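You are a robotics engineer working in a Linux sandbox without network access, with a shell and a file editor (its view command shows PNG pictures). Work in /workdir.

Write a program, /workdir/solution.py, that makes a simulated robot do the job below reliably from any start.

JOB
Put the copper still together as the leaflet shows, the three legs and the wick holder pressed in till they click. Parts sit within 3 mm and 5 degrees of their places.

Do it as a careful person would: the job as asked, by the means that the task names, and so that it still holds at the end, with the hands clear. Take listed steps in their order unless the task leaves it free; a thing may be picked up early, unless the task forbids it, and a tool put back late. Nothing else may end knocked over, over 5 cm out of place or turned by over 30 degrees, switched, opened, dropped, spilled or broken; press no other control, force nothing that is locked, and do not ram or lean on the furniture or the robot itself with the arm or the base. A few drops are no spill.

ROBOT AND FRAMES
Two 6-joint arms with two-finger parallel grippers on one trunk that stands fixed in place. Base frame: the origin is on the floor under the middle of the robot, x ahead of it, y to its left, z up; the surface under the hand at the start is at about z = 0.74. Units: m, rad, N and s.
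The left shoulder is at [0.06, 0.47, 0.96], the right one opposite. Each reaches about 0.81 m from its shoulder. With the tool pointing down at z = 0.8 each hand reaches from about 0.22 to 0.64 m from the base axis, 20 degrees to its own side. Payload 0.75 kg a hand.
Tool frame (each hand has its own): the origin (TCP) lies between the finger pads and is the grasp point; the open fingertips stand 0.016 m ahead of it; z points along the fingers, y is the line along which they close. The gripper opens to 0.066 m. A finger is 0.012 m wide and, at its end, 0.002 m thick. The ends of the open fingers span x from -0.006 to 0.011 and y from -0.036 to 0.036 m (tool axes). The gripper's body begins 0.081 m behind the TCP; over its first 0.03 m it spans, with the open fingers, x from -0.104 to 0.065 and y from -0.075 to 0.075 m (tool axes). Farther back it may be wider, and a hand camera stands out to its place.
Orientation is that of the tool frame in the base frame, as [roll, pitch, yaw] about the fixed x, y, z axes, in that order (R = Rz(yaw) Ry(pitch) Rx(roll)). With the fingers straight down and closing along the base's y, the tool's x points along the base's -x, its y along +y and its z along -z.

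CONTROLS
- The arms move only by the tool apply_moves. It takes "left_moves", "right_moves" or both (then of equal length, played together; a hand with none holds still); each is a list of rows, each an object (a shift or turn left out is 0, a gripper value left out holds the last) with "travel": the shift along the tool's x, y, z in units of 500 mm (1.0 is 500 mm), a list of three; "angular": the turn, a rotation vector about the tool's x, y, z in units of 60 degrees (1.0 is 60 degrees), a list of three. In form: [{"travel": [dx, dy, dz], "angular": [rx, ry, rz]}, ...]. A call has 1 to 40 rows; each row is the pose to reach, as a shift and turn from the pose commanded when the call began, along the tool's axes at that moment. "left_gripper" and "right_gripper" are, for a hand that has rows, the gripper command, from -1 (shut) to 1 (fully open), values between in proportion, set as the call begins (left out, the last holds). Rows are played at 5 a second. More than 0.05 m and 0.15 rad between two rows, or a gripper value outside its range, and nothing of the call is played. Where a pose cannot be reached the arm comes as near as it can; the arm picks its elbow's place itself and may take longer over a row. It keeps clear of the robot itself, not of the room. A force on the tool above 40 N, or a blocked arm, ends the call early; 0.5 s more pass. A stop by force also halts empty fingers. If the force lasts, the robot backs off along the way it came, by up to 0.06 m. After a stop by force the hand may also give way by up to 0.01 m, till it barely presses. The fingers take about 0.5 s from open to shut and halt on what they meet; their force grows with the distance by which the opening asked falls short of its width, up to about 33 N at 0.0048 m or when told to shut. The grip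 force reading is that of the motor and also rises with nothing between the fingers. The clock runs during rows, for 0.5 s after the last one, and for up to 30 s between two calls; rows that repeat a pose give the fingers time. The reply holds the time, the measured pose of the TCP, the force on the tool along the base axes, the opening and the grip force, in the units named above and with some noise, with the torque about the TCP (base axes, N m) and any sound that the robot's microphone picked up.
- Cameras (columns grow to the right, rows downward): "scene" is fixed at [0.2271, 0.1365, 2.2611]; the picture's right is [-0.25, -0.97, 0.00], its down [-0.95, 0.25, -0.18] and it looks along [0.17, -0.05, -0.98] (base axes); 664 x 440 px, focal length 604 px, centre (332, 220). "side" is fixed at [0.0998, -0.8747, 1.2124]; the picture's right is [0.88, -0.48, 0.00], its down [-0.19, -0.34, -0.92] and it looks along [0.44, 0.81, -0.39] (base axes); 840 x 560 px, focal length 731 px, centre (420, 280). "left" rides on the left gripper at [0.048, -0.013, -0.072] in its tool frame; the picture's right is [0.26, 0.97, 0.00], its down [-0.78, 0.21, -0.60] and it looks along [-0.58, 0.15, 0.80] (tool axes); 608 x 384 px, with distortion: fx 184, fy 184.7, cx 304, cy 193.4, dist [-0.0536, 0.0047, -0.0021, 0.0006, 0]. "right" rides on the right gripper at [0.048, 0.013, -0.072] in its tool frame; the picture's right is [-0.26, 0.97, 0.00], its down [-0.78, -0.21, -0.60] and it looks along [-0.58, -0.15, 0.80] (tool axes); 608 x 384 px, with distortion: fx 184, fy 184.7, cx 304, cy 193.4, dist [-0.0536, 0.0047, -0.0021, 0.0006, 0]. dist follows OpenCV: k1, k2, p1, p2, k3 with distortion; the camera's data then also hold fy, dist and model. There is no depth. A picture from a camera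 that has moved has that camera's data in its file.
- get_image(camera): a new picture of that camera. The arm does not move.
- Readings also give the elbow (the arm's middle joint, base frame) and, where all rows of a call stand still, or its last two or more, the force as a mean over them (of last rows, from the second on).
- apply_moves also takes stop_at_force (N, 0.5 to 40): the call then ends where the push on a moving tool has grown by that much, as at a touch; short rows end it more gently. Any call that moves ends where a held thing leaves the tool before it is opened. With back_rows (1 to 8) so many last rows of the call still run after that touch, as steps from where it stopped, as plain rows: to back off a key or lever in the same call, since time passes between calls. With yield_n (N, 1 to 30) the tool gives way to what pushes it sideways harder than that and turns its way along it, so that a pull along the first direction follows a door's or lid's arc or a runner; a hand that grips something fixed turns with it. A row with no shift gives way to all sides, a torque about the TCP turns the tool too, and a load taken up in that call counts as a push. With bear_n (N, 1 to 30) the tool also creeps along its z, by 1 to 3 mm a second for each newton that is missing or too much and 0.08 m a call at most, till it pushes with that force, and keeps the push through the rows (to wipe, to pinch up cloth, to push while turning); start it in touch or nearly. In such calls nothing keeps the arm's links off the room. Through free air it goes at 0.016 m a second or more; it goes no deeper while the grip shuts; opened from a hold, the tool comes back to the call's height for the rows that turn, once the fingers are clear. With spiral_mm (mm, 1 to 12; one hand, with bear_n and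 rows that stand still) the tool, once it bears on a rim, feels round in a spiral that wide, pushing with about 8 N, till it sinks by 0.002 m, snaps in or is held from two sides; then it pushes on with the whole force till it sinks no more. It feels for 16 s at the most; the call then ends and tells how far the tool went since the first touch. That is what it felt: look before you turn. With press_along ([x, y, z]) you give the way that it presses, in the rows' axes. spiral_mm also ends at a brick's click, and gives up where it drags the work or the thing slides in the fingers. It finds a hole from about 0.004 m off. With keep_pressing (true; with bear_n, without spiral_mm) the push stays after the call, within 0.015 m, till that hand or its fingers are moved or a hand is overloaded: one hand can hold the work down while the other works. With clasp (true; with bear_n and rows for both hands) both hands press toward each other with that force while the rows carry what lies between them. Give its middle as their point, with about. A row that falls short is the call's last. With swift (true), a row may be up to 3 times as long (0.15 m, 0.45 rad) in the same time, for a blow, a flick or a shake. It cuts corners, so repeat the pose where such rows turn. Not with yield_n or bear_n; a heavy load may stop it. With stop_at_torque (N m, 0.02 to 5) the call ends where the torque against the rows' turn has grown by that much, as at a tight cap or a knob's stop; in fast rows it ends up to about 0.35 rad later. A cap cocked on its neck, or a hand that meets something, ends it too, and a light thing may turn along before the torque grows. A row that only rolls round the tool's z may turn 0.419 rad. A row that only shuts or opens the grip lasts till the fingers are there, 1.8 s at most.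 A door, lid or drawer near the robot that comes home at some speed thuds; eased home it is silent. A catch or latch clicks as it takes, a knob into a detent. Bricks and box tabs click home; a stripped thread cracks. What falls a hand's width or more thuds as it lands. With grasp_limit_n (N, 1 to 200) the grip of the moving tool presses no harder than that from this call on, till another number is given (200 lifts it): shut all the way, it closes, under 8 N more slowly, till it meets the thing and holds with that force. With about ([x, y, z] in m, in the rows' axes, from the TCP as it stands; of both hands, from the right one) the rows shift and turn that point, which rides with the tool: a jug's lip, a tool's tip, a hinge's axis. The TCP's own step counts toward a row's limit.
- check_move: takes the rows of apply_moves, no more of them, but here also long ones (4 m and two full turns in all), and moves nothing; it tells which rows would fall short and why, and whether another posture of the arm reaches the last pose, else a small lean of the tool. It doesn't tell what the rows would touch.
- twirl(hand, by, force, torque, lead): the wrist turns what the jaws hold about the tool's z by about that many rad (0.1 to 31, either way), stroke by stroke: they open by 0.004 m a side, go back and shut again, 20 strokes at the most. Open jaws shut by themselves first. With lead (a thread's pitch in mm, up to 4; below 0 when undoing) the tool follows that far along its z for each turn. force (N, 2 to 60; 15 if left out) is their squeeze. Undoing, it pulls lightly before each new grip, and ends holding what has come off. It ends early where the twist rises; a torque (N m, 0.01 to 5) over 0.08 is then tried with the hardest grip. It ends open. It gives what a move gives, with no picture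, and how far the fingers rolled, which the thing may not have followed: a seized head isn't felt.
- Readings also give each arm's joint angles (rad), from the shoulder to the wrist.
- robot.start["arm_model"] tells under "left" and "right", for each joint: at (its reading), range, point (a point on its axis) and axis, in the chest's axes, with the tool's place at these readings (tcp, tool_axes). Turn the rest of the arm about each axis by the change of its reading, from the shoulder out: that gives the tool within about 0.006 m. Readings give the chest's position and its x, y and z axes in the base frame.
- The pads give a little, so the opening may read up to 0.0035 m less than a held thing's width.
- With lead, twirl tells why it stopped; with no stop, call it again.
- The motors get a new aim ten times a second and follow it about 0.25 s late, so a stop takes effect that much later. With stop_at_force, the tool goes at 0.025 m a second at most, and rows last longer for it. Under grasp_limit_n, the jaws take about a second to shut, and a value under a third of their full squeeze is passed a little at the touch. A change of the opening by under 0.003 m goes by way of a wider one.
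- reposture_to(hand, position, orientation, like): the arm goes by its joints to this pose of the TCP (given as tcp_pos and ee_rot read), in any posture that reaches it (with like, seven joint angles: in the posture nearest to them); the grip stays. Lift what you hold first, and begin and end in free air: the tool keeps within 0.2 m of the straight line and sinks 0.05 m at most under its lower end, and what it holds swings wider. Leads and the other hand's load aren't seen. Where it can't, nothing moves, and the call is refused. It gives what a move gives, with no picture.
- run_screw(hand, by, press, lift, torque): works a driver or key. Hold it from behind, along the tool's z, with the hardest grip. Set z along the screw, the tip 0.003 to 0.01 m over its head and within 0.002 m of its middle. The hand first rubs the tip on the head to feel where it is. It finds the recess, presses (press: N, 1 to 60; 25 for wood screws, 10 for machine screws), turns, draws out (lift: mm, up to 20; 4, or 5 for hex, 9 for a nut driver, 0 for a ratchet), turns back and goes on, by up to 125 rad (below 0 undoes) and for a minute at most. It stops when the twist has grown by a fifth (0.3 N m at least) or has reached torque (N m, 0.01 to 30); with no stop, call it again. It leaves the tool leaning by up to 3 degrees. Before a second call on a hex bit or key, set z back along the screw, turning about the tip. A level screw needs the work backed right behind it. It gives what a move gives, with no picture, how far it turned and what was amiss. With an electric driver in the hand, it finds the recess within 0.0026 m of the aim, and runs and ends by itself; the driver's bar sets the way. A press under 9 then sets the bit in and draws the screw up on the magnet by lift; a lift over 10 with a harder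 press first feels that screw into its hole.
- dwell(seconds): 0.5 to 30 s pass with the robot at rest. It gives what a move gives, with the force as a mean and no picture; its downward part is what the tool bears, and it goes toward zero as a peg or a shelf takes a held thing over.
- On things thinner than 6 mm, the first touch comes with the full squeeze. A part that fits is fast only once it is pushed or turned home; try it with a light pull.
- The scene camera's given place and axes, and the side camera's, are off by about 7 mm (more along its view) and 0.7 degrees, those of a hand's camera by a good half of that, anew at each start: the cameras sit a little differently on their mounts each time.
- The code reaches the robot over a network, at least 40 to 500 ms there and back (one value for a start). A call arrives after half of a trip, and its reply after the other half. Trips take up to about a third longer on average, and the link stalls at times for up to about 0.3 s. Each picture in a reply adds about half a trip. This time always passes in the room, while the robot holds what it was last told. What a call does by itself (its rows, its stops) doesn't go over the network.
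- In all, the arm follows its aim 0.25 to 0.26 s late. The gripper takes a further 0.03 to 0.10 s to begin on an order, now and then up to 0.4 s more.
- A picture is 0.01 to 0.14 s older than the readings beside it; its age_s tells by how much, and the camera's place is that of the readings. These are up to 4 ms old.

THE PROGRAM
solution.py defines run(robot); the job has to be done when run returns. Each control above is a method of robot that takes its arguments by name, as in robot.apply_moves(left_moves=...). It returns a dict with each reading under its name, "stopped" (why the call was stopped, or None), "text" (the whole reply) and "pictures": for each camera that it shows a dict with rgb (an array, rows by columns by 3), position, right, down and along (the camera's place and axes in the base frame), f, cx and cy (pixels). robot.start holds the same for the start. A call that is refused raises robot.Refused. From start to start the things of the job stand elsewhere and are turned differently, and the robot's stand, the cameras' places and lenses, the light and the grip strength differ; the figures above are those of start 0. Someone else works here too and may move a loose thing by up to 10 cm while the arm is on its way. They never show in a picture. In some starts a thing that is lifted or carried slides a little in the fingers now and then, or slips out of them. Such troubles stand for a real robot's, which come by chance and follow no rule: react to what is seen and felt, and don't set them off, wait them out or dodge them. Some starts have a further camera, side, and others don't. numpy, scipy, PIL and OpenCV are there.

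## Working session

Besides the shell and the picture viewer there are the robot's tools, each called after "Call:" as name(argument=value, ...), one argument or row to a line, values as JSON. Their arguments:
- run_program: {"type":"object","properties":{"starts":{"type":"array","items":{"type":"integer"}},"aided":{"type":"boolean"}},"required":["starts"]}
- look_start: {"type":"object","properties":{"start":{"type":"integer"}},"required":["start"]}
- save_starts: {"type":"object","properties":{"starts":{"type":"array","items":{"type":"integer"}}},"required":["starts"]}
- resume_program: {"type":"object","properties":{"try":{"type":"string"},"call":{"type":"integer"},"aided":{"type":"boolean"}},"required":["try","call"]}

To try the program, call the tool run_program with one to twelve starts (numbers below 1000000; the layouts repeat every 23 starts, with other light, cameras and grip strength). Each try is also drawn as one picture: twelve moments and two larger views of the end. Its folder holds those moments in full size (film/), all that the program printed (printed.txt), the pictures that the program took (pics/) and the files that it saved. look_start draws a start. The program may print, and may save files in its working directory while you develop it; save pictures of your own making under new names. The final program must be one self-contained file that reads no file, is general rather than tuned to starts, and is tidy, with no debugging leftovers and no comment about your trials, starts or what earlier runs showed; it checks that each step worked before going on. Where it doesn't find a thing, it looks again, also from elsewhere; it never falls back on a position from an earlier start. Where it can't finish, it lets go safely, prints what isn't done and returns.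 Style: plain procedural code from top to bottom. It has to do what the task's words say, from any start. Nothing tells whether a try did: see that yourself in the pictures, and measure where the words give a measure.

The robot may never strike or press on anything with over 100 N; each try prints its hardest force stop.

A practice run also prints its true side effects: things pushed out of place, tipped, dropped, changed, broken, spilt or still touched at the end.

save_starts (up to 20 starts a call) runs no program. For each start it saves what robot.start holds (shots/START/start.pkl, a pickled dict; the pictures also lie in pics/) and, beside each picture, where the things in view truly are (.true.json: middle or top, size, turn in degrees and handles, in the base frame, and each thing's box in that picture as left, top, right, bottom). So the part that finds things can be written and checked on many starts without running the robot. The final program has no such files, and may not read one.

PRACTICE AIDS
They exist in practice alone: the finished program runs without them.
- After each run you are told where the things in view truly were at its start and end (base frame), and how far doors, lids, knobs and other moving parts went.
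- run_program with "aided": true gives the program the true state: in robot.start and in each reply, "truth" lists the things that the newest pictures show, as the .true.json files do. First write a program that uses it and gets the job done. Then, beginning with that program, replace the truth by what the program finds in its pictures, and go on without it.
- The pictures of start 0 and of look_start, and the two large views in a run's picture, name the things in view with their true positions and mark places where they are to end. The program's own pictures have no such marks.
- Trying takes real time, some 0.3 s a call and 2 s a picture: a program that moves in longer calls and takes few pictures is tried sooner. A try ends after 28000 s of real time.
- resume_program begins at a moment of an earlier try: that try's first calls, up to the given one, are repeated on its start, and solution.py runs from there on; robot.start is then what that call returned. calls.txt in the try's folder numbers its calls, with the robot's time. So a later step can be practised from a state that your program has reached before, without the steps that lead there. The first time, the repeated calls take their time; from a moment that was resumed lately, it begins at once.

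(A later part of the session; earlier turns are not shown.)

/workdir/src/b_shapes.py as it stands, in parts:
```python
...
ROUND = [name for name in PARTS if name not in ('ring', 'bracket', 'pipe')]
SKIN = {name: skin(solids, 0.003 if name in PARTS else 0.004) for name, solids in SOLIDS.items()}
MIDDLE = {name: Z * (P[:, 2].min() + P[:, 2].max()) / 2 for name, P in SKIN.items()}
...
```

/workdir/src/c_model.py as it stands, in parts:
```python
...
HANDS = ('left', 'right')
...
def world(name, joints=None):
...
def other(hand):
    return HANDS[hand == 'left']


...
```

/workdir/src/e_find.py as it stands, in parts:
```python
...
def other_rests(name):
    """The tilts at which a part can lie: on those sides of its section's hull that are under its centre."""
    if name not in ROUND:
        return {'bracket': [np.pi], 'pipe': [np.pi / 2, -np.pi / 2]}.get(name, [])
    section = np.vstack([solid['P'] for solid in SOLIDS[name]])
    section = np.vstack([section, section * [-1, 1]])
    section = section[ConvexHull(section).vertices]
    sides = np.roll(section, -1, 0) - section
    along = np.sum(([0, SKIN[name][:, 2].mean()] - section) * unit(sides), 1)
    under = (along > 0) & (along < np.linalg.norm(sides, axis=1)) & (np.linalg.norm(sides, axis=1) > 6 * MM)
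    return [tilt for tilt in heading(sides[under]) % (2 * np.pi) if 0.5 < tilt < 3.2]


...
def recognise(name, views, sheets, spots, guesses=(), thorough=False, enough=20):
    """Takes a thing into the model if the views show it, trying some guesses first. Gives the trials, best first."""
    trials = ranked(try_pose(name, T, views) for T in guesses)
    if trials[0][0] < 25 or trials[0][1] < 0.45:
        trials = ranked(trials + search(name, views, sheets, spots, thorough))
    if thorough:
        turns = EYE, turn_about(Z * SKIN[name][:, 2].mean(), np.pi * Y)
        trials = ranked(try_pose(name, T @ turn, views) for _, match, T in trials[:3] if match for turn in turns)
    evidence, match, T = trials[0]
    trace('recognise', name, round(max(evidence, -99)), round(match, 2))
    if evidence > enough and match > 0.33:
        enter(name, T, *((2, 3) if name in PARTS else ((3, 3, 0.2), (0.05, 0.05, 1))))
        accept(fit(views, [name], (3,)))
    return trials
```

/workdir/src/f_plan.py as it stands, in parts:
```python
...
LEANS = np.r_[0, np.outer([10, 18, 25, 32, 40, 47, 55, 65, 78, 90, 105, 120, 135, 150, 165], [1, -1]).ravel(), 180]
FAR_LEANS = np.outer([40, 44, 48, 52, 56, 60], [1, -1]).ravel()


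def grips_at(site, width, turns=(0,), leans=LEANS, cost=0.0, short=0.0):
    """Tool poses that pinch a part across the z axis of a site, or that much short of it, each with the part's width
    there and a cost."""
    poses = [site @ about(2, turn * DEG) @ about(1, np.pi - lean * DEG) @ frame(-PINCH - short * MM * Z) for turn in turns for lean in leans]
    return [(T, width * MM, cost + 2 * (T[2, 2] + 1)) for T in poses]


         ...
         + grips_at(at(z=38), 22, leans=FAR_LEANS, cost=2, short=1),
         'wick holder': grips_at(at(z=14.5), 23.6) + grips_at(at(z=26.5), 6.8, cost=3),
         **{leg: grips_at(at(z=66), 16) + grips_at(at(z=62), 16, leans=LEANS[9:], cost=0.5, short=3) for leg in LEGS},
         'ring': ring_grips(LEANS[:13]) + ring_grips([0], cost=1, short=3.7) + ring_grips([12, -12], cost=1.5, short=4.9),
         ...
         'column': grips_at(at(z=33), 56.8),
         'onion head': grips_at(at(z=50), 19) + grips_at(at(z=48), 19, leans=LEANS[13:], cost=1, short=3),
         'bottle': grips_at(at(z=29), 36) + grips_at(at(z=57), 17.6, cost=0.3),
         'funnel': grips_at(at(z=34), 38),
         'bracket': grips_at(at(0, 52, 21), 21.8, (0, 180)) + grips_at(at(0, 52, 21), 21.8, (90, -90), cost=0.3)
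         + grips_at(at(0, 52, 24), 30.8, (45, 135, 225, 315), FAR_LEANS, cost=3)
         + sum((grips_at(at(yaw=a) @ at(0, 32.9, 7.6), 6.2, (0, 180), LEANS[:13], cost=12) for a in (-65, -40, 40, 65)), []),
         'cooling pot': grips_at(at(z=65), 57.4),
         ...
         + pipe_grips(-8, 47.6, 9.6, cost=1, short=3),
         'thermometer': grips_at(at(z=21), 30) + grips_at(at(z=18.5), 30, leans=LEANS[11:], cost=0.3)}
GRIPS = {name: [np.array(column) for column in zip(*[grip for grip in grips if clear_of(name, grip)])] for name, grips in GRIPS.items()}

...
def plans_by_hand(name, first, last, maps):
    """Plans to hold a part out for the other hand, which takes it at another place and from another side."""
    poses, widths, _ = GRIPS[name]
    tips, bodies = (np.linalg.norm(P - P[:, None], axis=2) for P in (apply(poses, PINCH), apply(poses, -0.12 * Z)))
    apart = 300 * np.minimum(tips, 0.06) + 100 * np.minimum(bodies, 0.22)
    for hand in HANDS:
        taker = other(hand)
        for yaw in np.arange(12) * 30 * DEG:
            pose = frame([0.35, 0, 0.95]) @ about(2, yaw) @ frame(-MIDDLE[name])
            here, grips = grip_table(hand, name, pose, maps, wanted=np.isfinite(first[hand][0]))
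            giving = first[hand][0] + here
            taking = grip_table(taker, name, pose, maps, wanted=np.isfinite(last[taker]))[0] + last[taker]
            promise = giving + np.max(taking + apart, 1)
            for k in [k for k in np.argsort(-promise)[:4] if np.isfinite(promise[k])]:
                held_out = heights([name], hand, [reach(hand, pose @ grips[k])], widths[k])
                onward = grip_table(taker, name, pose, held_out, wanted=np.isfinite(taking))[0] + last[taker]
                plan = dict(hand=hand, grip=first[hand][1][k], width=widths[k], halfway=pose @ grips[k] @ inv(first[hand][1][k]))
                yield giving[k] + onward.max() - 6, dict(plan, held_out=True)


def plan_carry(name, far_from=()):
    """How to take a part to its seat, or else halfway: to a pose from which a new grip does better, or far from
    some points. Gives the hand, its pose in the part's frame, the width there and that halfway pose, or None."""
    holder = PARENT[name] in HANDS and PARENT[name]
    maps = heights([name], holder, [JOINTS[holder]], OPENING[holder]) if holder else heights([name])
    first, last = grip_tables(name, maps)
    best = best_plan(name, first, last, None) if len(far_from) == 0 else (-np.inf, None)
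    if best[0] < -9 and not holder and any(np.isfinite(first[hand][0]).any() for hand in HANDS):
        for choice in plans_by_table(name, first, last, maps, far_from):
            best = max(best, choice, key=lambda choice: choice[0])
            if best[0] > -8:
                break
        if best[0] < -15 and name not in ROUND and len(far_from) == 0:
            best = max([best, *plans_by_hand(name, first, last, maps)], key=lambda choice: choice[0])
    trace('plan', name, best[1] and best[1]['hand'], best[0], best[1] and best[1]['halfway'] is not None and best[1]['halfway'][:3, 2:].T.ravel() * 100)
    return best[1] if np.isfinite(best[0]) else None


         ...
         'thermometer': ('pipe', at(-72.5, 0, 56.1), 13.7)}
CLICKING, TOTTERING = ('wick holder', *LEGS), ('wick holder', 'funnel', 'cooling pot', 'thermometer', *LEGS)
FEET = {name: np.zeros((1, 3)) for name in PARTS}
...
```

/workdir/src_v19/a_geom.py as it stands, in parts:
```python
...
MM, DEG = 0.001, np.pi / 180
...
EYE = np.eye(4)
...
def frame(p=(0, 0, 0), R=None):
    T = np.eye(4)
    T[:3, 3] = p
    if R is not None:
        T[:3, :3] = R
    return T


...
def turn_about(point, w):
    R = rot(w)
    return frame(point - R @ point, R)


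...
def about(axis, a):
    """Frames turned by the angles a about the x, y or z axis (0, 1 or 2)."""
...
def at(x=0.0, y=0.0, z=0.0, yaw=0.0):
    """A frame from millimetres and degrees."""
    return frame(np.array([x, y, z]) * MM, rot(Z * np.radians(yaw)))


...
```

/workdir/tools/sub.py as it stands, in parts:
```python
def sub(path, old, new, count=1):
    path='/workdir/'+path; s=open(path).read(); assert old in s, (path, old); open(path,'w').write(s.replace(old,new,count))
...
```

```bash
cd /workdir; pkill -f p3.py; export OPENBLAS_NUM_THREADS=1; cd tools; cat > /tmp/e.py <<'E'
from sub import *
sub('src/e_find.py',"""        turns = EYE, turn_about(Z * SKIN[name][:, 2].mean(), np.pi * Y)
""","""        turns = [EYE] + [turn_about(Z * SKIN[name][:, 2].mean(), np.pi * Y)] * (name in ROUND)
""")
sub('src/e_find.py',"{'bracket': [np.pi],","{'bracket': [np.pi - 0.28],")
sub('src/f_plan.py',"FAR_LEANS = np.outer([40, 44, 48, 52, 56, 60], [1, -1]).ravel()\n","FAR_LEANS = np.outer([40, 44, 48, 52, 56, 60], [1, -1]).ravel()\nBACK_LEANS = np.outer([120, 124, 128, 132, 136, 140, 150, 165], [1, -1]).ravel()\n")
sub('src/f_plan.py',"grips_at(at(z=26.5), 6.8, cost=3),","grips_at(at(z=26.5), 6.8, cost=3)\n         + grips_at(at(z=4), 12, leans=BACK_LEANS, cost=2, short=3),")
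sub('src/f_plan.py',"grips_at(at(z=48), 19, leans=LEANS[13:], cost=1, short=3),","grips_at(at(z=48), 19, leans=LEANS[13:], cost=1, short=3)\n         + grips_at(at(z=3), 50.8, leans=BACK_LEANS, cost=3, short=3),")
sub('src/f_plan.py',"'funnel': grips_at(at(z=34), 38),","'funnel': grips_at(at(z=34), 38) + grips_at(at(z=28.5), 38, leans=BACK_LEANS, cost=1, short=3)\n         + grips_at(at(z=4), 8.6, leans=BACK_LEANS, cost=2),")
sub('src/f_plan.py',"grips_at(at(z=18.5), 30, leans=LEANS[11:], cost=0.3)}","grips_at(at(z=18.5), 30, leans=LEANS[11:], cost=0.3)\n         + grips_at(at(z=14.5), 30, leans=BACK_LEANS, cost=1, short=3)}")
sub('src/f_plan.py',"""         + sum((grips_at(at(yaw=a) @ at(0, 32.9, 7.6), 6.2, (0, 180), LEANS[:13], cost=12) for a in (-65, -40, 40, 65)), []),""",
"""         + grips_at(at(0, 52, 5), 21.8, (90, -90), BACK_LEANS, cost=2)
         + sum((grips_at(at(yaw=a) @ at(0, 32.9, 7.6), 6.2, (0, 180), LEANS[:13], cost=12) for a in (-65, -40, 40, 65)), [])
         + sum((grips_at(at(yaw=a) @ at(0, 32.9, 0), 6.2, (0, 180), BACK_LEANS, cost=12) for a in (-90, -65, 65, 90)), []),""")
sub('src/f_plan.py',"""    for hand in HANDS:
        taker = other(hand)
        for yaw in np.arange(12) * 30 * DEG:
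            pose = frame([0.35, 0, 0.95]) @ about(2, yaw) @ frame(-MIDDLE[name])
""","""    tilts = [EYE] if world(name)[2, 2] > -0.5 else about(0, np.radians([-90, 90]))
    for hand in HANDS:
        taker = other(hand)
        for turn in [about(2, yaw) @ tilt for yaw in np.arange(12) * 30 * DEG for tilt in tilts]:
            pose = frame([0.35, 0, 0.95]) @ turn @ frame(-MIDDLE[name])
""")
sub('src/f_plan.py',"if best[0] < -15 and name not in ROUND and len(far_from) == 0:","if best[0] < -15 and name in HANDED and len(far_from) == 0:")
sub('src/f_plan.py',"CLICKING, TOTTERING =","HANDED = ('funnel', 'bracket', 'pipe')\nCLICKING, TOTTERING =")
E
PYTHONPATH=. python3 /tmp/e.py; cd ..; (timeout 500 python3 tools/p3.py 3 bracket grid column wick > /tmp/p3a.txt 2>&1 &); timeout 500 python3 tools/p3.py 3 thermo funnel onion > /tmp/p3b.txt 2>&1; cat /tmp/p3a.txt /tmp/p3b.txt
```

```text
wick holder 51 ['ok', 'ok', 'ok'] 12s
wick holder 90 ['ok', 'ok', 'ok'] 19s
wick holder 130 ['51>ok', '130>90>ok', 'sec0>thi0>51>ok'] 47s
onion head 180 ['86>ok', '86>ok', '86>ok'] 40s
onion head 69 ['ok', 'ok', 'ok'] 0s
onion head 86 ['ok', 'ok', 'ok'] 0s
onion head 126 ['ok', '86>ok', 'ok'] 21s
funnel 180 ['hand>ok', 'hand>ok', 'hand>ok'] 20s
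funnel 62 ['ok', 'ok', 'ok'] 0s
thermometer 90 ['ok', 'ok', 'ok'] 0s
thermometer 180 ['90>ok', '90>ok', '90>ok'] 24s
thermometer 48 ['ok', 'ok', 'ok'] 0s
```

```bash
cd /workdir; cat /tmp/p3a.txt; pgrep -af p3.py; wc -l src/*; cat tools/build.sh; ls runs | tail -20
```

```text
wick holder 51 ['ok', 'ok', 'ok'] 12s
wick holder 90 ['ok', 'ok', 'ok'] 19s
wick holder 130 ['51>ok', '130>90>ok', 'sec0>thi0>51>ok'] 47s
9139 timeout 500 python3 tools/p3.py 3 bracket grid column wick
   292 src/a_geom.py
   103 src/b_shapes.py
   159 src/c_model.py
   196 src/d_fit.py
   251 src/e_find.py
   375 src/f_plan.py
   355 src/g_move.py
   291 src/h_job.py
  2022 total
#!/bin/bash
# build.sh [final] : concatenates src/[a-h]_*.py into solution.py (dev build adds tools/devtail.py and an optional extra file)
cd /workdir
if [ "$1" = final ]; then cat src/[a-h]_*.py | grep -v '^ *trace(' > solution.py
else (echo "import os; os.environ['OPENBLAS_NUM_THREADS']='1'"; cat src/[a-h]_*.py $1 tools/devtail.py) > solution.py; fi
python3 -m py_compile solution.py && wc -l solution.py
018_start19
018_start2
018_start5
018_start9
019_start48
019_start53
019_start56
019_start59
019_start60
019_start62
019_start65
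019_start66
020_start56
020_start69
020_start70
020_start72
020_start75
020_start77
020_start80
020_start84
```

```bash
cd /workdir; cat src/a_geom.py src/b_shapes.py
```

```text
import cv2
import numpy as np
from scipy.linalg import block_diag
from scipy.ndimage import gaussian_filter
from scipy.spatial import ConvexHull

MM, DEG = 0.001, np.pi / 180
TABLE = 0.74
EYE = np.eye(4)
X, Y, Z = np.eye(3)


# ---------------------------------------------------------------- poses

def unit(v):
    return v / (np.linalg.norm(v, axis=-1, keepdims=True) + 1e-12)


def cross(a, b):
    return np.stack([a[..., 1] * b[..., 2] - a[..., 2] * b[..., 1], a[..., 2] * b[..., 0] - a[..., 0] * b[..., 2],
                     a[..., 0] * b[..., 1] - a[..., 1] * b[..., 0]], -1)


def rot(w):
    return cv2.Rodrigues(np.asarray(w, float))[0]


def rotvec(R):
    w = np.array([R[2, 1] - R[1, 2], R[0, 2] - R[2, 0], R[1, 0] - R[0, 1]]) / 2
    return w if R.trace() > 2.9999 else cv2.Rodrigues(np.ascontiguousarray(R))[0][:, 0]


def frame(p=(0, 0, 0), R=None):
    T = np.eye(4)
    T[:3, 3] = p
    if R is not None:
        T[:3, :3] = R
    return T


def inv(T):
    return frame(-T[:3, :3].T @ T[:3, 3], T[:3, :3].T)


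def apply(T, P):
    if T.ndim == 2 or np.ndim(P) == 1:
        return np.asarray(P) @ T[..., :3, :3].swapaxes(-1, -2) + T[..., :3, 3]
    return P @ T[..., :3, :3].swapaxes(-1, -2) + T[..., None, :3, 3]


def turn_about(point, w):
    R = rot(w)
    return frame(point - R @ point, R)


def screw(twist):
    """The rigid motion of a twist (shift of the origin, turn)."""
    v, w = twist[:3], twist[3:]
    a = max(np.linalg.norm(w), 1e-4)
    wv = cross(w, v)
    return frame(v + (1 - np.cos(a)) / a ** 2 * wv + (a - np.sin(a)) / a ** 3 * cross(w, wv), rot(w))


def twist_of(T):
    return np.r_[T[:3, 3], rotvec(T[:3, :3])]


def adjoint(T):
    """Takes twists from a frame's own axes and origin to those of its parent."""
    A = np.zeros((6, 6))
    A[:3, :3] = A[3:, 3:] = T[:3, :3]
    A[:3, 3:] = cross(T[:3, 3], T[:3, :3].T).T
    return A


def about(axis, a):
    """Frames turned by the angles a about the x, y or z axis (0, 1 or 2)."""
    T = np.zeros(np.shape(a) + (4, 4)) + EYE
    i, j = (axis + 1) % 3, (axis + 2) % 3
    T[..., i, i] = T[..., j, j] = np.cos(a)
    T[..., j, i], T[..., i, j] = np.sin(a), -np.sin(a)
    return T


def blend(A, B, u):
    """The pose a fraction u of the straight way from A to B."""
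    return frame(A[:3, 3] + u * (B - A)[:3, 3], rot(u * rotvec(B[:3, :3] @ A[:3, :3].T)) @ A[:3, :3])


def angle(a, b):
    return np.arctan2(np.linalg.norm(cross(a, b), axis=-1), np.sum(a * b, axis=-1))


def swing(a, b):
    """The shortest turn that takes direction a to direction b."""
    axis = cross(a, b)
    if np.linalg.norm(axis) < 1e-9:
        axis = cross(a, X if abs(a[0]) < 0.9 else Y)
    return rot(unit(axis) * angle(a, b))


def heading(v):
    return np.arctan2(v[..., 1], v[..., 0])


def level(a):
    return np.stack([np.cos(a), np.sin(a), np.zeros_like(a, float)], -1)


def wrap(a):
    return (a + np.pi) % (2 * np.pi) - np.pi


def at(x=0.0, y=0.0, z=0.0, yaw=0.0):
    """A frame from millimetres and degrees."""
    return frame(np.array([x, y, z]) * MM, rot(Z * np.radians(yaw)))


# ---------------------------------------------------------------- solids

COPPER, BRASS, GREEN, STEEL, WHITE, BROWN, WALNUT, PINE, PAPER, DARK, NOTHING = range(11)


def lathe(rows, place=EYE, plain=0):
    """A turned solid. Rows are (radius, height[, material from this crease on]) in mm, anticlockwise round its section.
    Within the radius plain, its creases and rims don't show."""
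    P = np.array([row[:2] for row in rows], float) * MM
    stuff = []
    for row in rows:
        stuff.append(row[2] if len(row) > 2 else stuff[-1])
    stuff = np.array(stuff)
    step = np.roll(P, -1, 0) - P
    normal = unit(np.c_[step[:, 1], -step[:, 0]])
    crease = (np.sum(normal * np.roll(normal, 1, 0), 1) < 0.8) | np.array([len(row) > 2 for row in rows])
    middle = np.array([0, 0, (P[:, 1].min() + P[:, 1].max()) / 2])
    return dict(kind='lathe', P=P, step=step, normal=normal, stuff=stuff, place=place, drawn=True, hides=True,
                rim=P[:, 0] > plain * MM, crease=crease & (P[:, 0] > plain * MM), face=np.flatnonzero(2 * P[:, 0] + step[:, 0] > 0),
                middle=apply(place, middle), radius=np.hypot(P[:, 0], P[:, 1] - middle[2]).max())


def tube(a, b, radius, stuff):
    a, b = np.array(a, float), np.array(b, float)
    length = np.linalg.norm(b - a)
    return lathe([(0, 0, stuff), (radius, 0), (radius, length), (0, length)], frame(a * MM, swing(Z, unit(b - a))), np.inf)


def hull(points, stuff, drawn=True, hides=True):
    """A convex solid from its corners in mm."""
    P = np.array(points, float) * MM
    H = ConvexHull(P)
    lines = []
    for i, corners in enumerate(H.simplices):
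        for k, j in enumerate(H.neighbors[i]):
            if j > i and H.equations[i, :3] @ H.equations[j, :3] < 0.99999:
                lines.append([*P[np.delete(corners, k)], H.equations[i, :3], H.equations[j, :3]])
    middle = (P.min(0) + P.max(0)) / 2
    return dict(kind='hull', P=P, planes=np.unique(H.equations.round(7), axis=0), lines=np.array(lines), stuff=stuff,
                corners=P[H.simplices], place=EYE, drawn=drawn, hides=hides, middle=middle, radius=np.linalg.norm(P - middle, axis=1).max())


def block(xs, ys, zs, stuff, **more):
    return hull([(x, y, z) for x in xs for y in ys for z in zs], stuff, **more)


def mark(points, normal=Z):
    """A line drawn on a flat face, such as the mouth of a hole."""
    P = np.array(points, float) * MM
    lines = np.array([[a, b, normal, normal] for a, b in zip(P, P[1:])])
    return dict(kind='mark', P=P, lines=lines, place=EYE, drawn=True, hides=False, middle=P.mean(0),
                radius=np.linalg.norm(P - P.mean(0), axis=1).max())


def mouth(x, y, z, radius):
    solid = lathe([(radius, z, DARK), (radius + 0.01, z), (radius, z + 0.01)], at(x, y), np.inf)
    solid.update(hides=False, crease=np.array([True, False, False]), face=np.array([], int))
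    return solid


def pierce(solid, origin, rays):
    """Distance along each ray to the solid, and the material there (solid's own frame)."""
    if solid['kind'] == 'hull':
        planes = solid['planes']
        rate = rays @ planes[:, :3].T + 1e-12
        t = -(planes[:, :3] @ origin + planes[:, 3]) / rate
        near = np.where(rate < 0, t, -np.inf).max(1)
        far = np.where(rate > 0, t, np.inf).min(1)
        return np.where((near < far) & (near > 0), near, np.inf), np.full(len(rays), solid['stuff'])
    k = solid['face']
    P, step, (nr, nz) = solid['P'][k], solid['step'][k], solid['normal'][k].T
    c = nr * P[:, 0] + nz * (P[:, 1] - origin[2])
    flat, dot, dz = rays[:, :1] ** 2 + rays[:, 1:2] ** 2, rays[:, :2] @ origin[:2, None], rays[:, 2:]
    home = origin[:2] @ origin[:2]
    A = nr ** 2 * flat - (nz * dz) ** 2 + 1e-14
    B = nr ** 2 * dot + nz * c * dz
    root = B ** 2 - A * (nr ** 2 * home - c ** 2)
    t = (-B - np.sign(nr) * np.sqrt(np.maximum(root, 0))) / A
    r = np.sqrt(np.maximum(home + t * (2 * dot + t * flat), 0)) - P[:, 0]
    z = origin[2] + t * dz - P[:, 1]
    along = (r * step[:, 0] + z * step[:, 1]) / np.sum(step ** 2, 1)
    t = np.where((root > -1e-12) & (t > 0) & (np.abs(along - 0.5) <= 0.5) & (np.abs(r * nr + z * nz) < 1e-5), t, np.inf)
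    return t.min(1), solid['stuff'][k][t.argmin(1)]


def distance(solid, P):
    """How far points lie outside a solid (solid's own frame); below zero inside it."""
    if solid['kind'] == 'hull':
        return np.max(P @ solid['planes'][:, :3].T + solid['planes'][:, 3], 1)
    k = solid['face']
    off = np.c_[np.hypot(P[:, 0], P[:, 1]), P[:, 2]][:, None] - solid['P'][k]
    step = solid['step'][k]
    along = np.clip(np.sum(off * step, 2) / np.sum(step ** 2, 1), 0, 1)
    gap = np.sqrt(np.min(np.sum((off - along[..., None] * step) ** 2, 2), 1))
    u = off[..., 1] / (step[:, 1] + 1e-12)
    within = np.sum((u >= 0) & (u < 1) & (off[..., 0] < u * step[:, 0]), 1) % 2 == 1
    return np.where(within, -gap, gap)


def skin(solids, spacing):
    """Points spread over the surface of some solids."""
    points = []
    for solid in solids:
        if solid['kind'] == 'hull':
            points.append(solid['P'])
            for a, b, c in solid['corners']:
                u = np.linspace(0, 1, 2 + int(max(np.linalg.norm(b - a), np.linalg.norm(c - a)) / spacing))[:, None]
                v = np.linspace(0, 1, 2 + int(np.linalg.norm(c - b) / spacing))[:, None, None]
                points.append((a + u * (b - a + v * (c - b))).reshape(-1, 3))
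        elif solid['hides']:
            k, u = spread(np.round(np.linalg.norm(solid['step'], axis=1) / spacing).astype(int))
            rings = np.vstack([solid['P'], solid['P'][k] + u[:, None] * solid['step'][k]])
            k, u = spread(np.ceil(2 * np.pi * rings[:, 0] / spacing + 0.1).astype(int))
            points.append(apply(solid['place'], level(2 * np.pi * u) * rings[k, :1] + Z * rings[k, 1:]))
    points = np.vstack(points)
    return points[np.unique(np.round(points / spacing * 1.1) @ [1, 1e3, 1e6], return_index=True)[1]]


def cast(bodies, origin, rays):
    """For each ray: distance, material and index of the first body that it meets. A body is (solids, pose)."""
    depth, stuff, which = np.full(len(rays), np.inf), np.full(len(rays), NOTHING), np.full(len(rays), -1)
    for i, (solids, T) in enumerate(bodies):
        o, d = (origin - T[:3, 3]) @ T[:3, :3], rays @ T[:3, :3]
        for solid in solids:
            if not solid['hides']:
                continue
            to = solid['middle'] - o
            gap = to @ to - solid['radius'] ** 2
            near = np.flatnonzero(d @ to > np.sqrt(gap)) if gap > 0 else np.arange(len(d))
            if len(near):
                S = solid['place']
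                t, s = pierce(solid, (o - S[:3, 3]) @ S[:3, :3], d[near] @ S[:3, :3])
                first = t < depth[near]
                depth[near[first]], stuff[near[first]], which[near[first]] = t[first], s[first], i
    return depth, stuff, which


def spread(counts):
    """For runs of the given lengths: the run of each sample and its fraction along that run."""
    run = np.repeat(np.arange(len(counts)), counts)
    return run, (np.arange(len(run)) - (np.cumsum(counts) - counts)[run] + 0.5) / counts[run]


def outline(solid, eye, spacing):
    """Points on the creases and outlines that face an eye (solid's own frame), their tangents and which are outlines."""
    if solid['kind'] != 'lathe':
        a, b, n1, n2 = solid['lines'].transpose(1, 0, 2)
        f1, f2 = np.sum(n1 * (eye - a), 1) > 0, np.sum(n2 * (eye - a), 1) > 0
        sharp = (np.sum(n1 * n2, 1) < 0.8) | (solid['kind'] == 'mark')
        keep = (f1 != f2) | (f1 & sharp)
        a, b, rim = a[keep], b[keep], (f1 != f2)[keep]
        run, u = spread(np.round(np.linalg.norm(b - a, axis=1) / spacing).astype(int))
        return a[run] + u[:, None] * (b - a)[run], unit(b - a)[run], rim[run]
    P, step, (nr, nz) = solid['P'], solid['step'], solid['normal'].T
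    out, toward = np.hypot(eye[0], eye[1]) + 1e-9, heading(eye)
    lean = nz * (eye[2] - P[:, 1]) - nr * P[:, 0]
    k, u = spread(np.where(P[:, 0] > 0, np.maximum(8, np.round(2 * np.pi * P[:, 0] / spacing)), 0).astype(int))
    phi = 2 * np.pi * u
    f1, f2 = (nr[j] * out * np.cos(phi) + lean[j] > 0 for j in (k, k - 1))
    convex = (np.roll(nr, 1) * nz - np.roll(nz, 1) * nr)[k] > 0
    rim = (f1 != f2) & convex & solid['rim'][k]
    keep = rim | (solid['crease'][k] & ((f1 & f2) | (len(solid['face']) == 0)))
    k, phi, rim = k[keep], phi[keep] + toward, rim[keep]
    c, s = np.cos(phi), np.sin(phi)
    points, tangents = [np.c_[P[k, 0] * c, P[k, 0] * s, P[k, 1]]], [np.c_[-s, c, 0 * c]]
    sides = np.array([j for j in solid['face'] if nr[j] > 0.05 and abs(lean[j]) < nr[j] * out], int)
    j, u = spread(np.round(np.linalg.norm(step[sides], axis=1) / spacing + 0.1).astype(int))
    j = sides[j]
    for sign in (1, -1):
        phi = toward + sign * np.arccos(-lean[j] / (nr[j] * out))
        c, s, (r, z) = np.cos(phi), np.sin(phi), (P[j] + u[:, None] * step[j]).T
        points.append(np.c_[r * c, r * s, z])
        tangents.append(unit(np.c_[step[j, 0] * c, step[j, 0] * s, step[j, 1]]))
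    return np.vstack(points), np.vstack(tangents), np.r_[rim, np.ones(2 * len(j), bool)]


# ---------------------------------------------------------------- the kit, in mm

def square(x, y, half, zs, stuff):
    return block((x - half, x + half), (y - half, y + half), zs, stuff)


def finger(side):
    """One finger in the tool's frame with the grip shut; its inner face slopes away from the tip."""
    def face(x, z, off=0.0):
        return x, side * (0.2 + 0.093 * (16 - z) + off), z

    tip = [face(8.8, 16), face(-1.4, 16)]
    back = [face(8.8, 16, 1), (18.5, side * 20.1, -30)]
    root = [(x, side * y, z) for x, z in ((20, -40), (25, -44), (27.5, -50), (26.5, -57), (20, -85), (-22, -85), (-24, -55))
            for y in (6, 26)]
    return [hull(tip + back + [face(-1.4, 16, 1), face(19.5, -38), face(-24.3, -50), (19.5, side * 23, -38),
                               (-24.3, side * 26, -50), face(-24, -60), face(20, -60)], DARK, drawn=False),
            hull(root, DARK, drawn=False),
            mark([face(19.5, -38), *tip, face(-24.3, -50)], -side * Y),
            mark([face(10.7, -42), face(2.6, -2.1), face(-15.2, -53)], -side * Y), mark(back, X)]


POT_AXIS, COOLER_AXIS, BASE_TOP = np.array([-65.0, -4.0]), np.array([80.0, -4.0]), 22.2
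LEG_HOLES = 44 * level(np.radians([90, 210, 330]))[:, :2]
LEGS = ('first leg', 'second leg', 'third leg')
LEG = [lathe([(0, 0, STEEL), (4.5, 0), (5.5, 1), (5.5, 12.2, GREEN), (8, 12.2), (8, 78), (3.9, 78, STEEL), (3.9, 85.5),
              (2.5, 87), (0, 87)])]
SOLIDS = {
    'base': [block((-135, 135), (-66, 66), (0, BASE_TOP), WALNUT), mouth(*POT_AXIS, BASE_TOP, 24.5),
             mouth(*COOLER_AXIS, BASE_TOP, 18.6), *[mouth(*POT_AXIS + hole, BASE_TOP, 5.9) for hole in LEG_HOLES],
             square(80, 48, 7.9, (BASE_TOP, 141.3), BRASS), square(80, 48, 4.9, (141.3, 174), BRASS),
             mark([(x, y, BASE_TOP) for x, y in ((-18, -59.2), (52, -59.2), (52, -44.7), (-18, -44.7), (-18, -59.2))])],
    'left tray': [block((-125, 125), (-160, 160), (0, 8), PINE), block((-108, 108), (108, 141.6), (8, 21.8), PINE),
                  mouth(38.2, 125, 21.8, 6.4), mouth(86, 125, 21.8, 3.4),
                  *[block((-111, -1), (y - 2.8, y + 2.8), (8, 16.5), PINE) for y in (-115, -65)]],
    'right tray': [block((-125, 125), (-160, 160), (0, 8), PINE), square(-71.8, 130, 13.8, (8, 49), PINE),
                   square(73.2, 130, 13.8, (8, 21.6), PINE), square(88.1, 50, 21.9, (8, 19.7), PINE),
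                   square(80.1, -60, 17.9, (8, 23.9), PINE)],
    'leaflet': [hull([(x, y + k, z) for x in (-214, 214) for y, z in ((0, 3), (153, 260)) for k in (0, 3)], PAPER),
                block((-212, 212), (4, 193), (0, 3), PAPER),
                hull([(x, y, z) for x in (-130, 130) for y, z in ((8, 0), (135, 210), (170, 0))], PAPER, drawn=False)],
    'burner': [lathe([(0, 0, STEEL), (23, 0), (24, 1), (24, 26), (22, 28.4, STEEL), (11, 32.2), (11, 38), (6.3, 38),
                      (6.3, 26), (0, 26)])],
    'wick holder': [lathe([(0, 0, BRASS), (5, 0), (6, 1), (6, 8.2), (11.8, 8.2), (11.8, 17), (4, 17), (4, 20),
                           (3.4, 20, WHITE), (3.4, 27), (2.4, 28), (0, 28)])],
    **{leg: LEG for leg in LEGS},
    'ring': [lathe([(33, 0, GREEN), (54, 0), (54, 5), (33, 5)]), *[mouth(*hole, 5, 4.5) for hole in LEG_HOLES]],
    'pot': [lathe([(0, 0, COPPER), (30.9, 0), (30.9, 4.3), (39.1, 11), (41.5, 20), (41.7, 29), (40.5, 37), (37, 45),
                   (29.3, 53.5), (28.4, 54, BRASS), (28.4, 70), (26, 70), (26, 55, COPPER), (38, 29), (30, 5), (0, 5)])],
    'grid': [lathe([(0, 0, STEEL), (25, 0), (25, 1.7), (3.3, 1.7), (3.3, 14.8), (7, 14.8), (7, 25), (6, 26), (0, 26)])],
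    'column': [lathe([(23, 0, BRASS), (24.8, 0), (25.6, 0.8), (25.6, 9.5, COPPER), (28.4, 9.5), (28.4, 46), (26.5, 46),
                      (26.5, 11.5, BRASS), (23, 9.5)])],
    'onion head': [lathe([(0, 0, BRASS), (24.6, 0), (25.4, 0.8), (25.4, 10.4, COPPER), (29, 10.5), (30.5, 14), (30.9, 20),
                          (28.9, 26), (23.6, 32), (12.9, 37.5), (9.5, 42.1, BRASS), (9.5, 53), (7.2, 53),
                          (5.1, 51.5), (5.1, 40), (0, 40)])],
    'bottle': [lathe([(0, 0, BROWN), (17, 0), (18, 1), (18, 36), (17.2, 41.5), (8.8, 48.8), (8.8, 60), (6, 60), (6, 45),
                      (0, 45)])],
    'funnel': [lathe([(0, 0, WHITE), (4.3, 0), (4.3, 13.8), (8.4, 14), (19, 27.2), (19, 36), (16.7, 36), (16.7, 28.2),
                      (0, 15)])],
    'bracket': [lathe([(29.8, 0, GREEN), (36, 0), (36, 7.6), (29.8, 7.6)]), square(0, 52, 10.9, (0, 30), GREEN),
                block((-7, 7), (33, 43), (0, 7.6), GREEN, drawn=False),
                mark([(5.2 * a, 52 + 5.2 * b, 30) for a, b in ((1, 1), (1, -1), (-1, -1), (-1, 1), (1, 1))])],
    'cooling pot': [lathe([(0, 0, COPPER), (3.5, 0), (3.5, 9.8), (25.5, 9.8), (28.7, 11.8), (28.7, 44.3, BRASS), (33, 44.3),
                           (33, 47.5), (28.7, 47.5, COPPER), (28.7, 78), (27.5, 78), (27.5, 11.8), (0, 11.8)])],
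    'coil': [lathe([(21, 0.4, COPPER), (22, 0.4), (24, 1.4), (25, 3.4), (25, 49.5), (24, 51.5), (22, 52.5), (20, 51.5),
                    (19, 49.5), (19, 3)], plain=23),
             lathe([(0, 68, COPPER), (4, 68, BRASS), (9.5, 72.1), (9.5, 88), (7.2, 88), (5.2, 86.5), (5.2, 74), (0, 74)])],
    'pipe': [lathe([(0, 27.7, BRASS), (4.5, 27.7), (4.5, 37.4), (8.1, 37.4), (8.1, 39.6), (7.3, 39.6, COPPER), (7.3, 69.8),
                    (4.1, 69.8), (4.1, 58), (0, 58)], at(-72.5)),
             lathe([(0, 0, BRASS), (4.5, 0), (4.5, 9.7), (8.1, 9.7), (8.1, 12), (6.2, 12, COPPER), (6.2, 19), (5.7, 21),
                    (5.7, 29.7), (0, 29.7)], at(72.5)),
             tube((-68.5, 0, 48.2), (-27, 0, 50.8), 5.7, COPPER), tube((-27, 0, 50.8), (68, 0, 34.7), 5.7, COPPER),
             tube((68, 0, 34.7), (72.5, 0, 29.7), 5.7, COPPER)],
    'thermometer': [lathe([(0, 0, STEEL), (2.5, 0), (2.5, 13.9), (15, 13.9), (15, 23, WHITE), (0, 23)])],
}
FURNITURE, FLOORS = ('leaflet', 'left tray', 'right tray'), ('left tray', 'right tray', 'base')
PARTS = [name for name in SOLIDS if name != 'base' and name not in FURNITURE]
ROUND = [name for name in PARTS if name not in ('ring', 'bracket', 'pipe')]
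SKIN = {name: skin(solids, 0.003 if name in PARTS else 0.004) for name, solids in SOLIDS.items()}
MIDDLE = {name: Z * (P[:, 2].min() + P[:, 2].max()) / 2 for name, P in SKIN.items()}
MIDDLE['base'] = Z * BASE_TOP * MM
SIZE = {name: np.linalg.norm(P - MIDDLE[name], axis=1).max() for name, P in SKIN.items()}

HOLDERS = {'ring': [('left tray', at(-56, -90, 16.5, yaw)) for yaw in range(0, 120, 15)], 'pipe': [('right tray', at(0.7, 130, 11.7))],
           **{leg: [('left tray', at(x, 125, 9.6))] for leg, x in zip(LEGS, (-5, -47, -89))}}
SWATCHES = {COPPER: '78310d a24f1a 7f2b06 5c1b05 ac470d aa5e2a 6e3415 ab6c41 4c0d02 cf996e 2e0601',
            BRASS: '6c3e0f 5f2904 925c0d 804306 9e7220 7f5729 491602 bd9847 bc9f6f f2ebc1 2d1304 2a0801',
            GREEN: '568564 71936f 37371f 827b5e 373017 6c5c37 433415 546143 9eaf9c 2b3e29 292f1c',
            STEEL: 'f8f8f3 cdc5b7 bba882 ae956a c9b99d 988d7a b28f5a 7d6e57 97703d 8b8e89 636052 605139',
            WHITE: 'fdfefb f2ece0 d0c5ad b4a283 87816d 937c5d a8a99c 4f4939 70583c 575548',
            BROWN: '351209 421d11 6a2f1d 2a120b 56351e 4f2a11 3a2114 6a3a29 3d1909 37271a 644436',
            WALNUT: 'b3793a 955c26 ce9352 6c3d17 ac8052 7d532b b58f6a c2a78e e9e1d8 48210a',
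            PINE: 'e0c797 ad9a6b fcf6ca a58957 c6b998 fdfdea 745d34 b68c4e 735227 75613e 5d3815 ffffff ffffff ffffff',
            PAPER: 'a1957d cbb7a0 c8c2af b39d7e 776b58 8a7557 7c5e3e 4e402c 46301c 5a2e15'}

FINGERS = {side: finger(side) for side in (1, -1)}
GRIPPER = [block((-28, 28), (-72, 72), (-112, -81), DARK, drawn=False), block((-25, 26), (-60, 60), (-81, -68.5), DARK, drawn=False),
           block((-104, -28), (-28, 28), (-140, -81), DARK, drawn=False), block((-36, 36), (-36, 36), (-215, -112), DARK, drawn=False)]
HOUSING = [block((25, 66), (-36, 36), (-112, -62), DARK)]
LIMB = [block((-35, 35), (-35, 35), (0, 300), DARK, drawn=False)]
TRUNK = [block((60, 168), (-620, 620), (830, 835), DARK), *[lathe([(0, 990, DARK), (80, 990), (0, 1000)], at(60, y)) for y in (470, -470)]]
```

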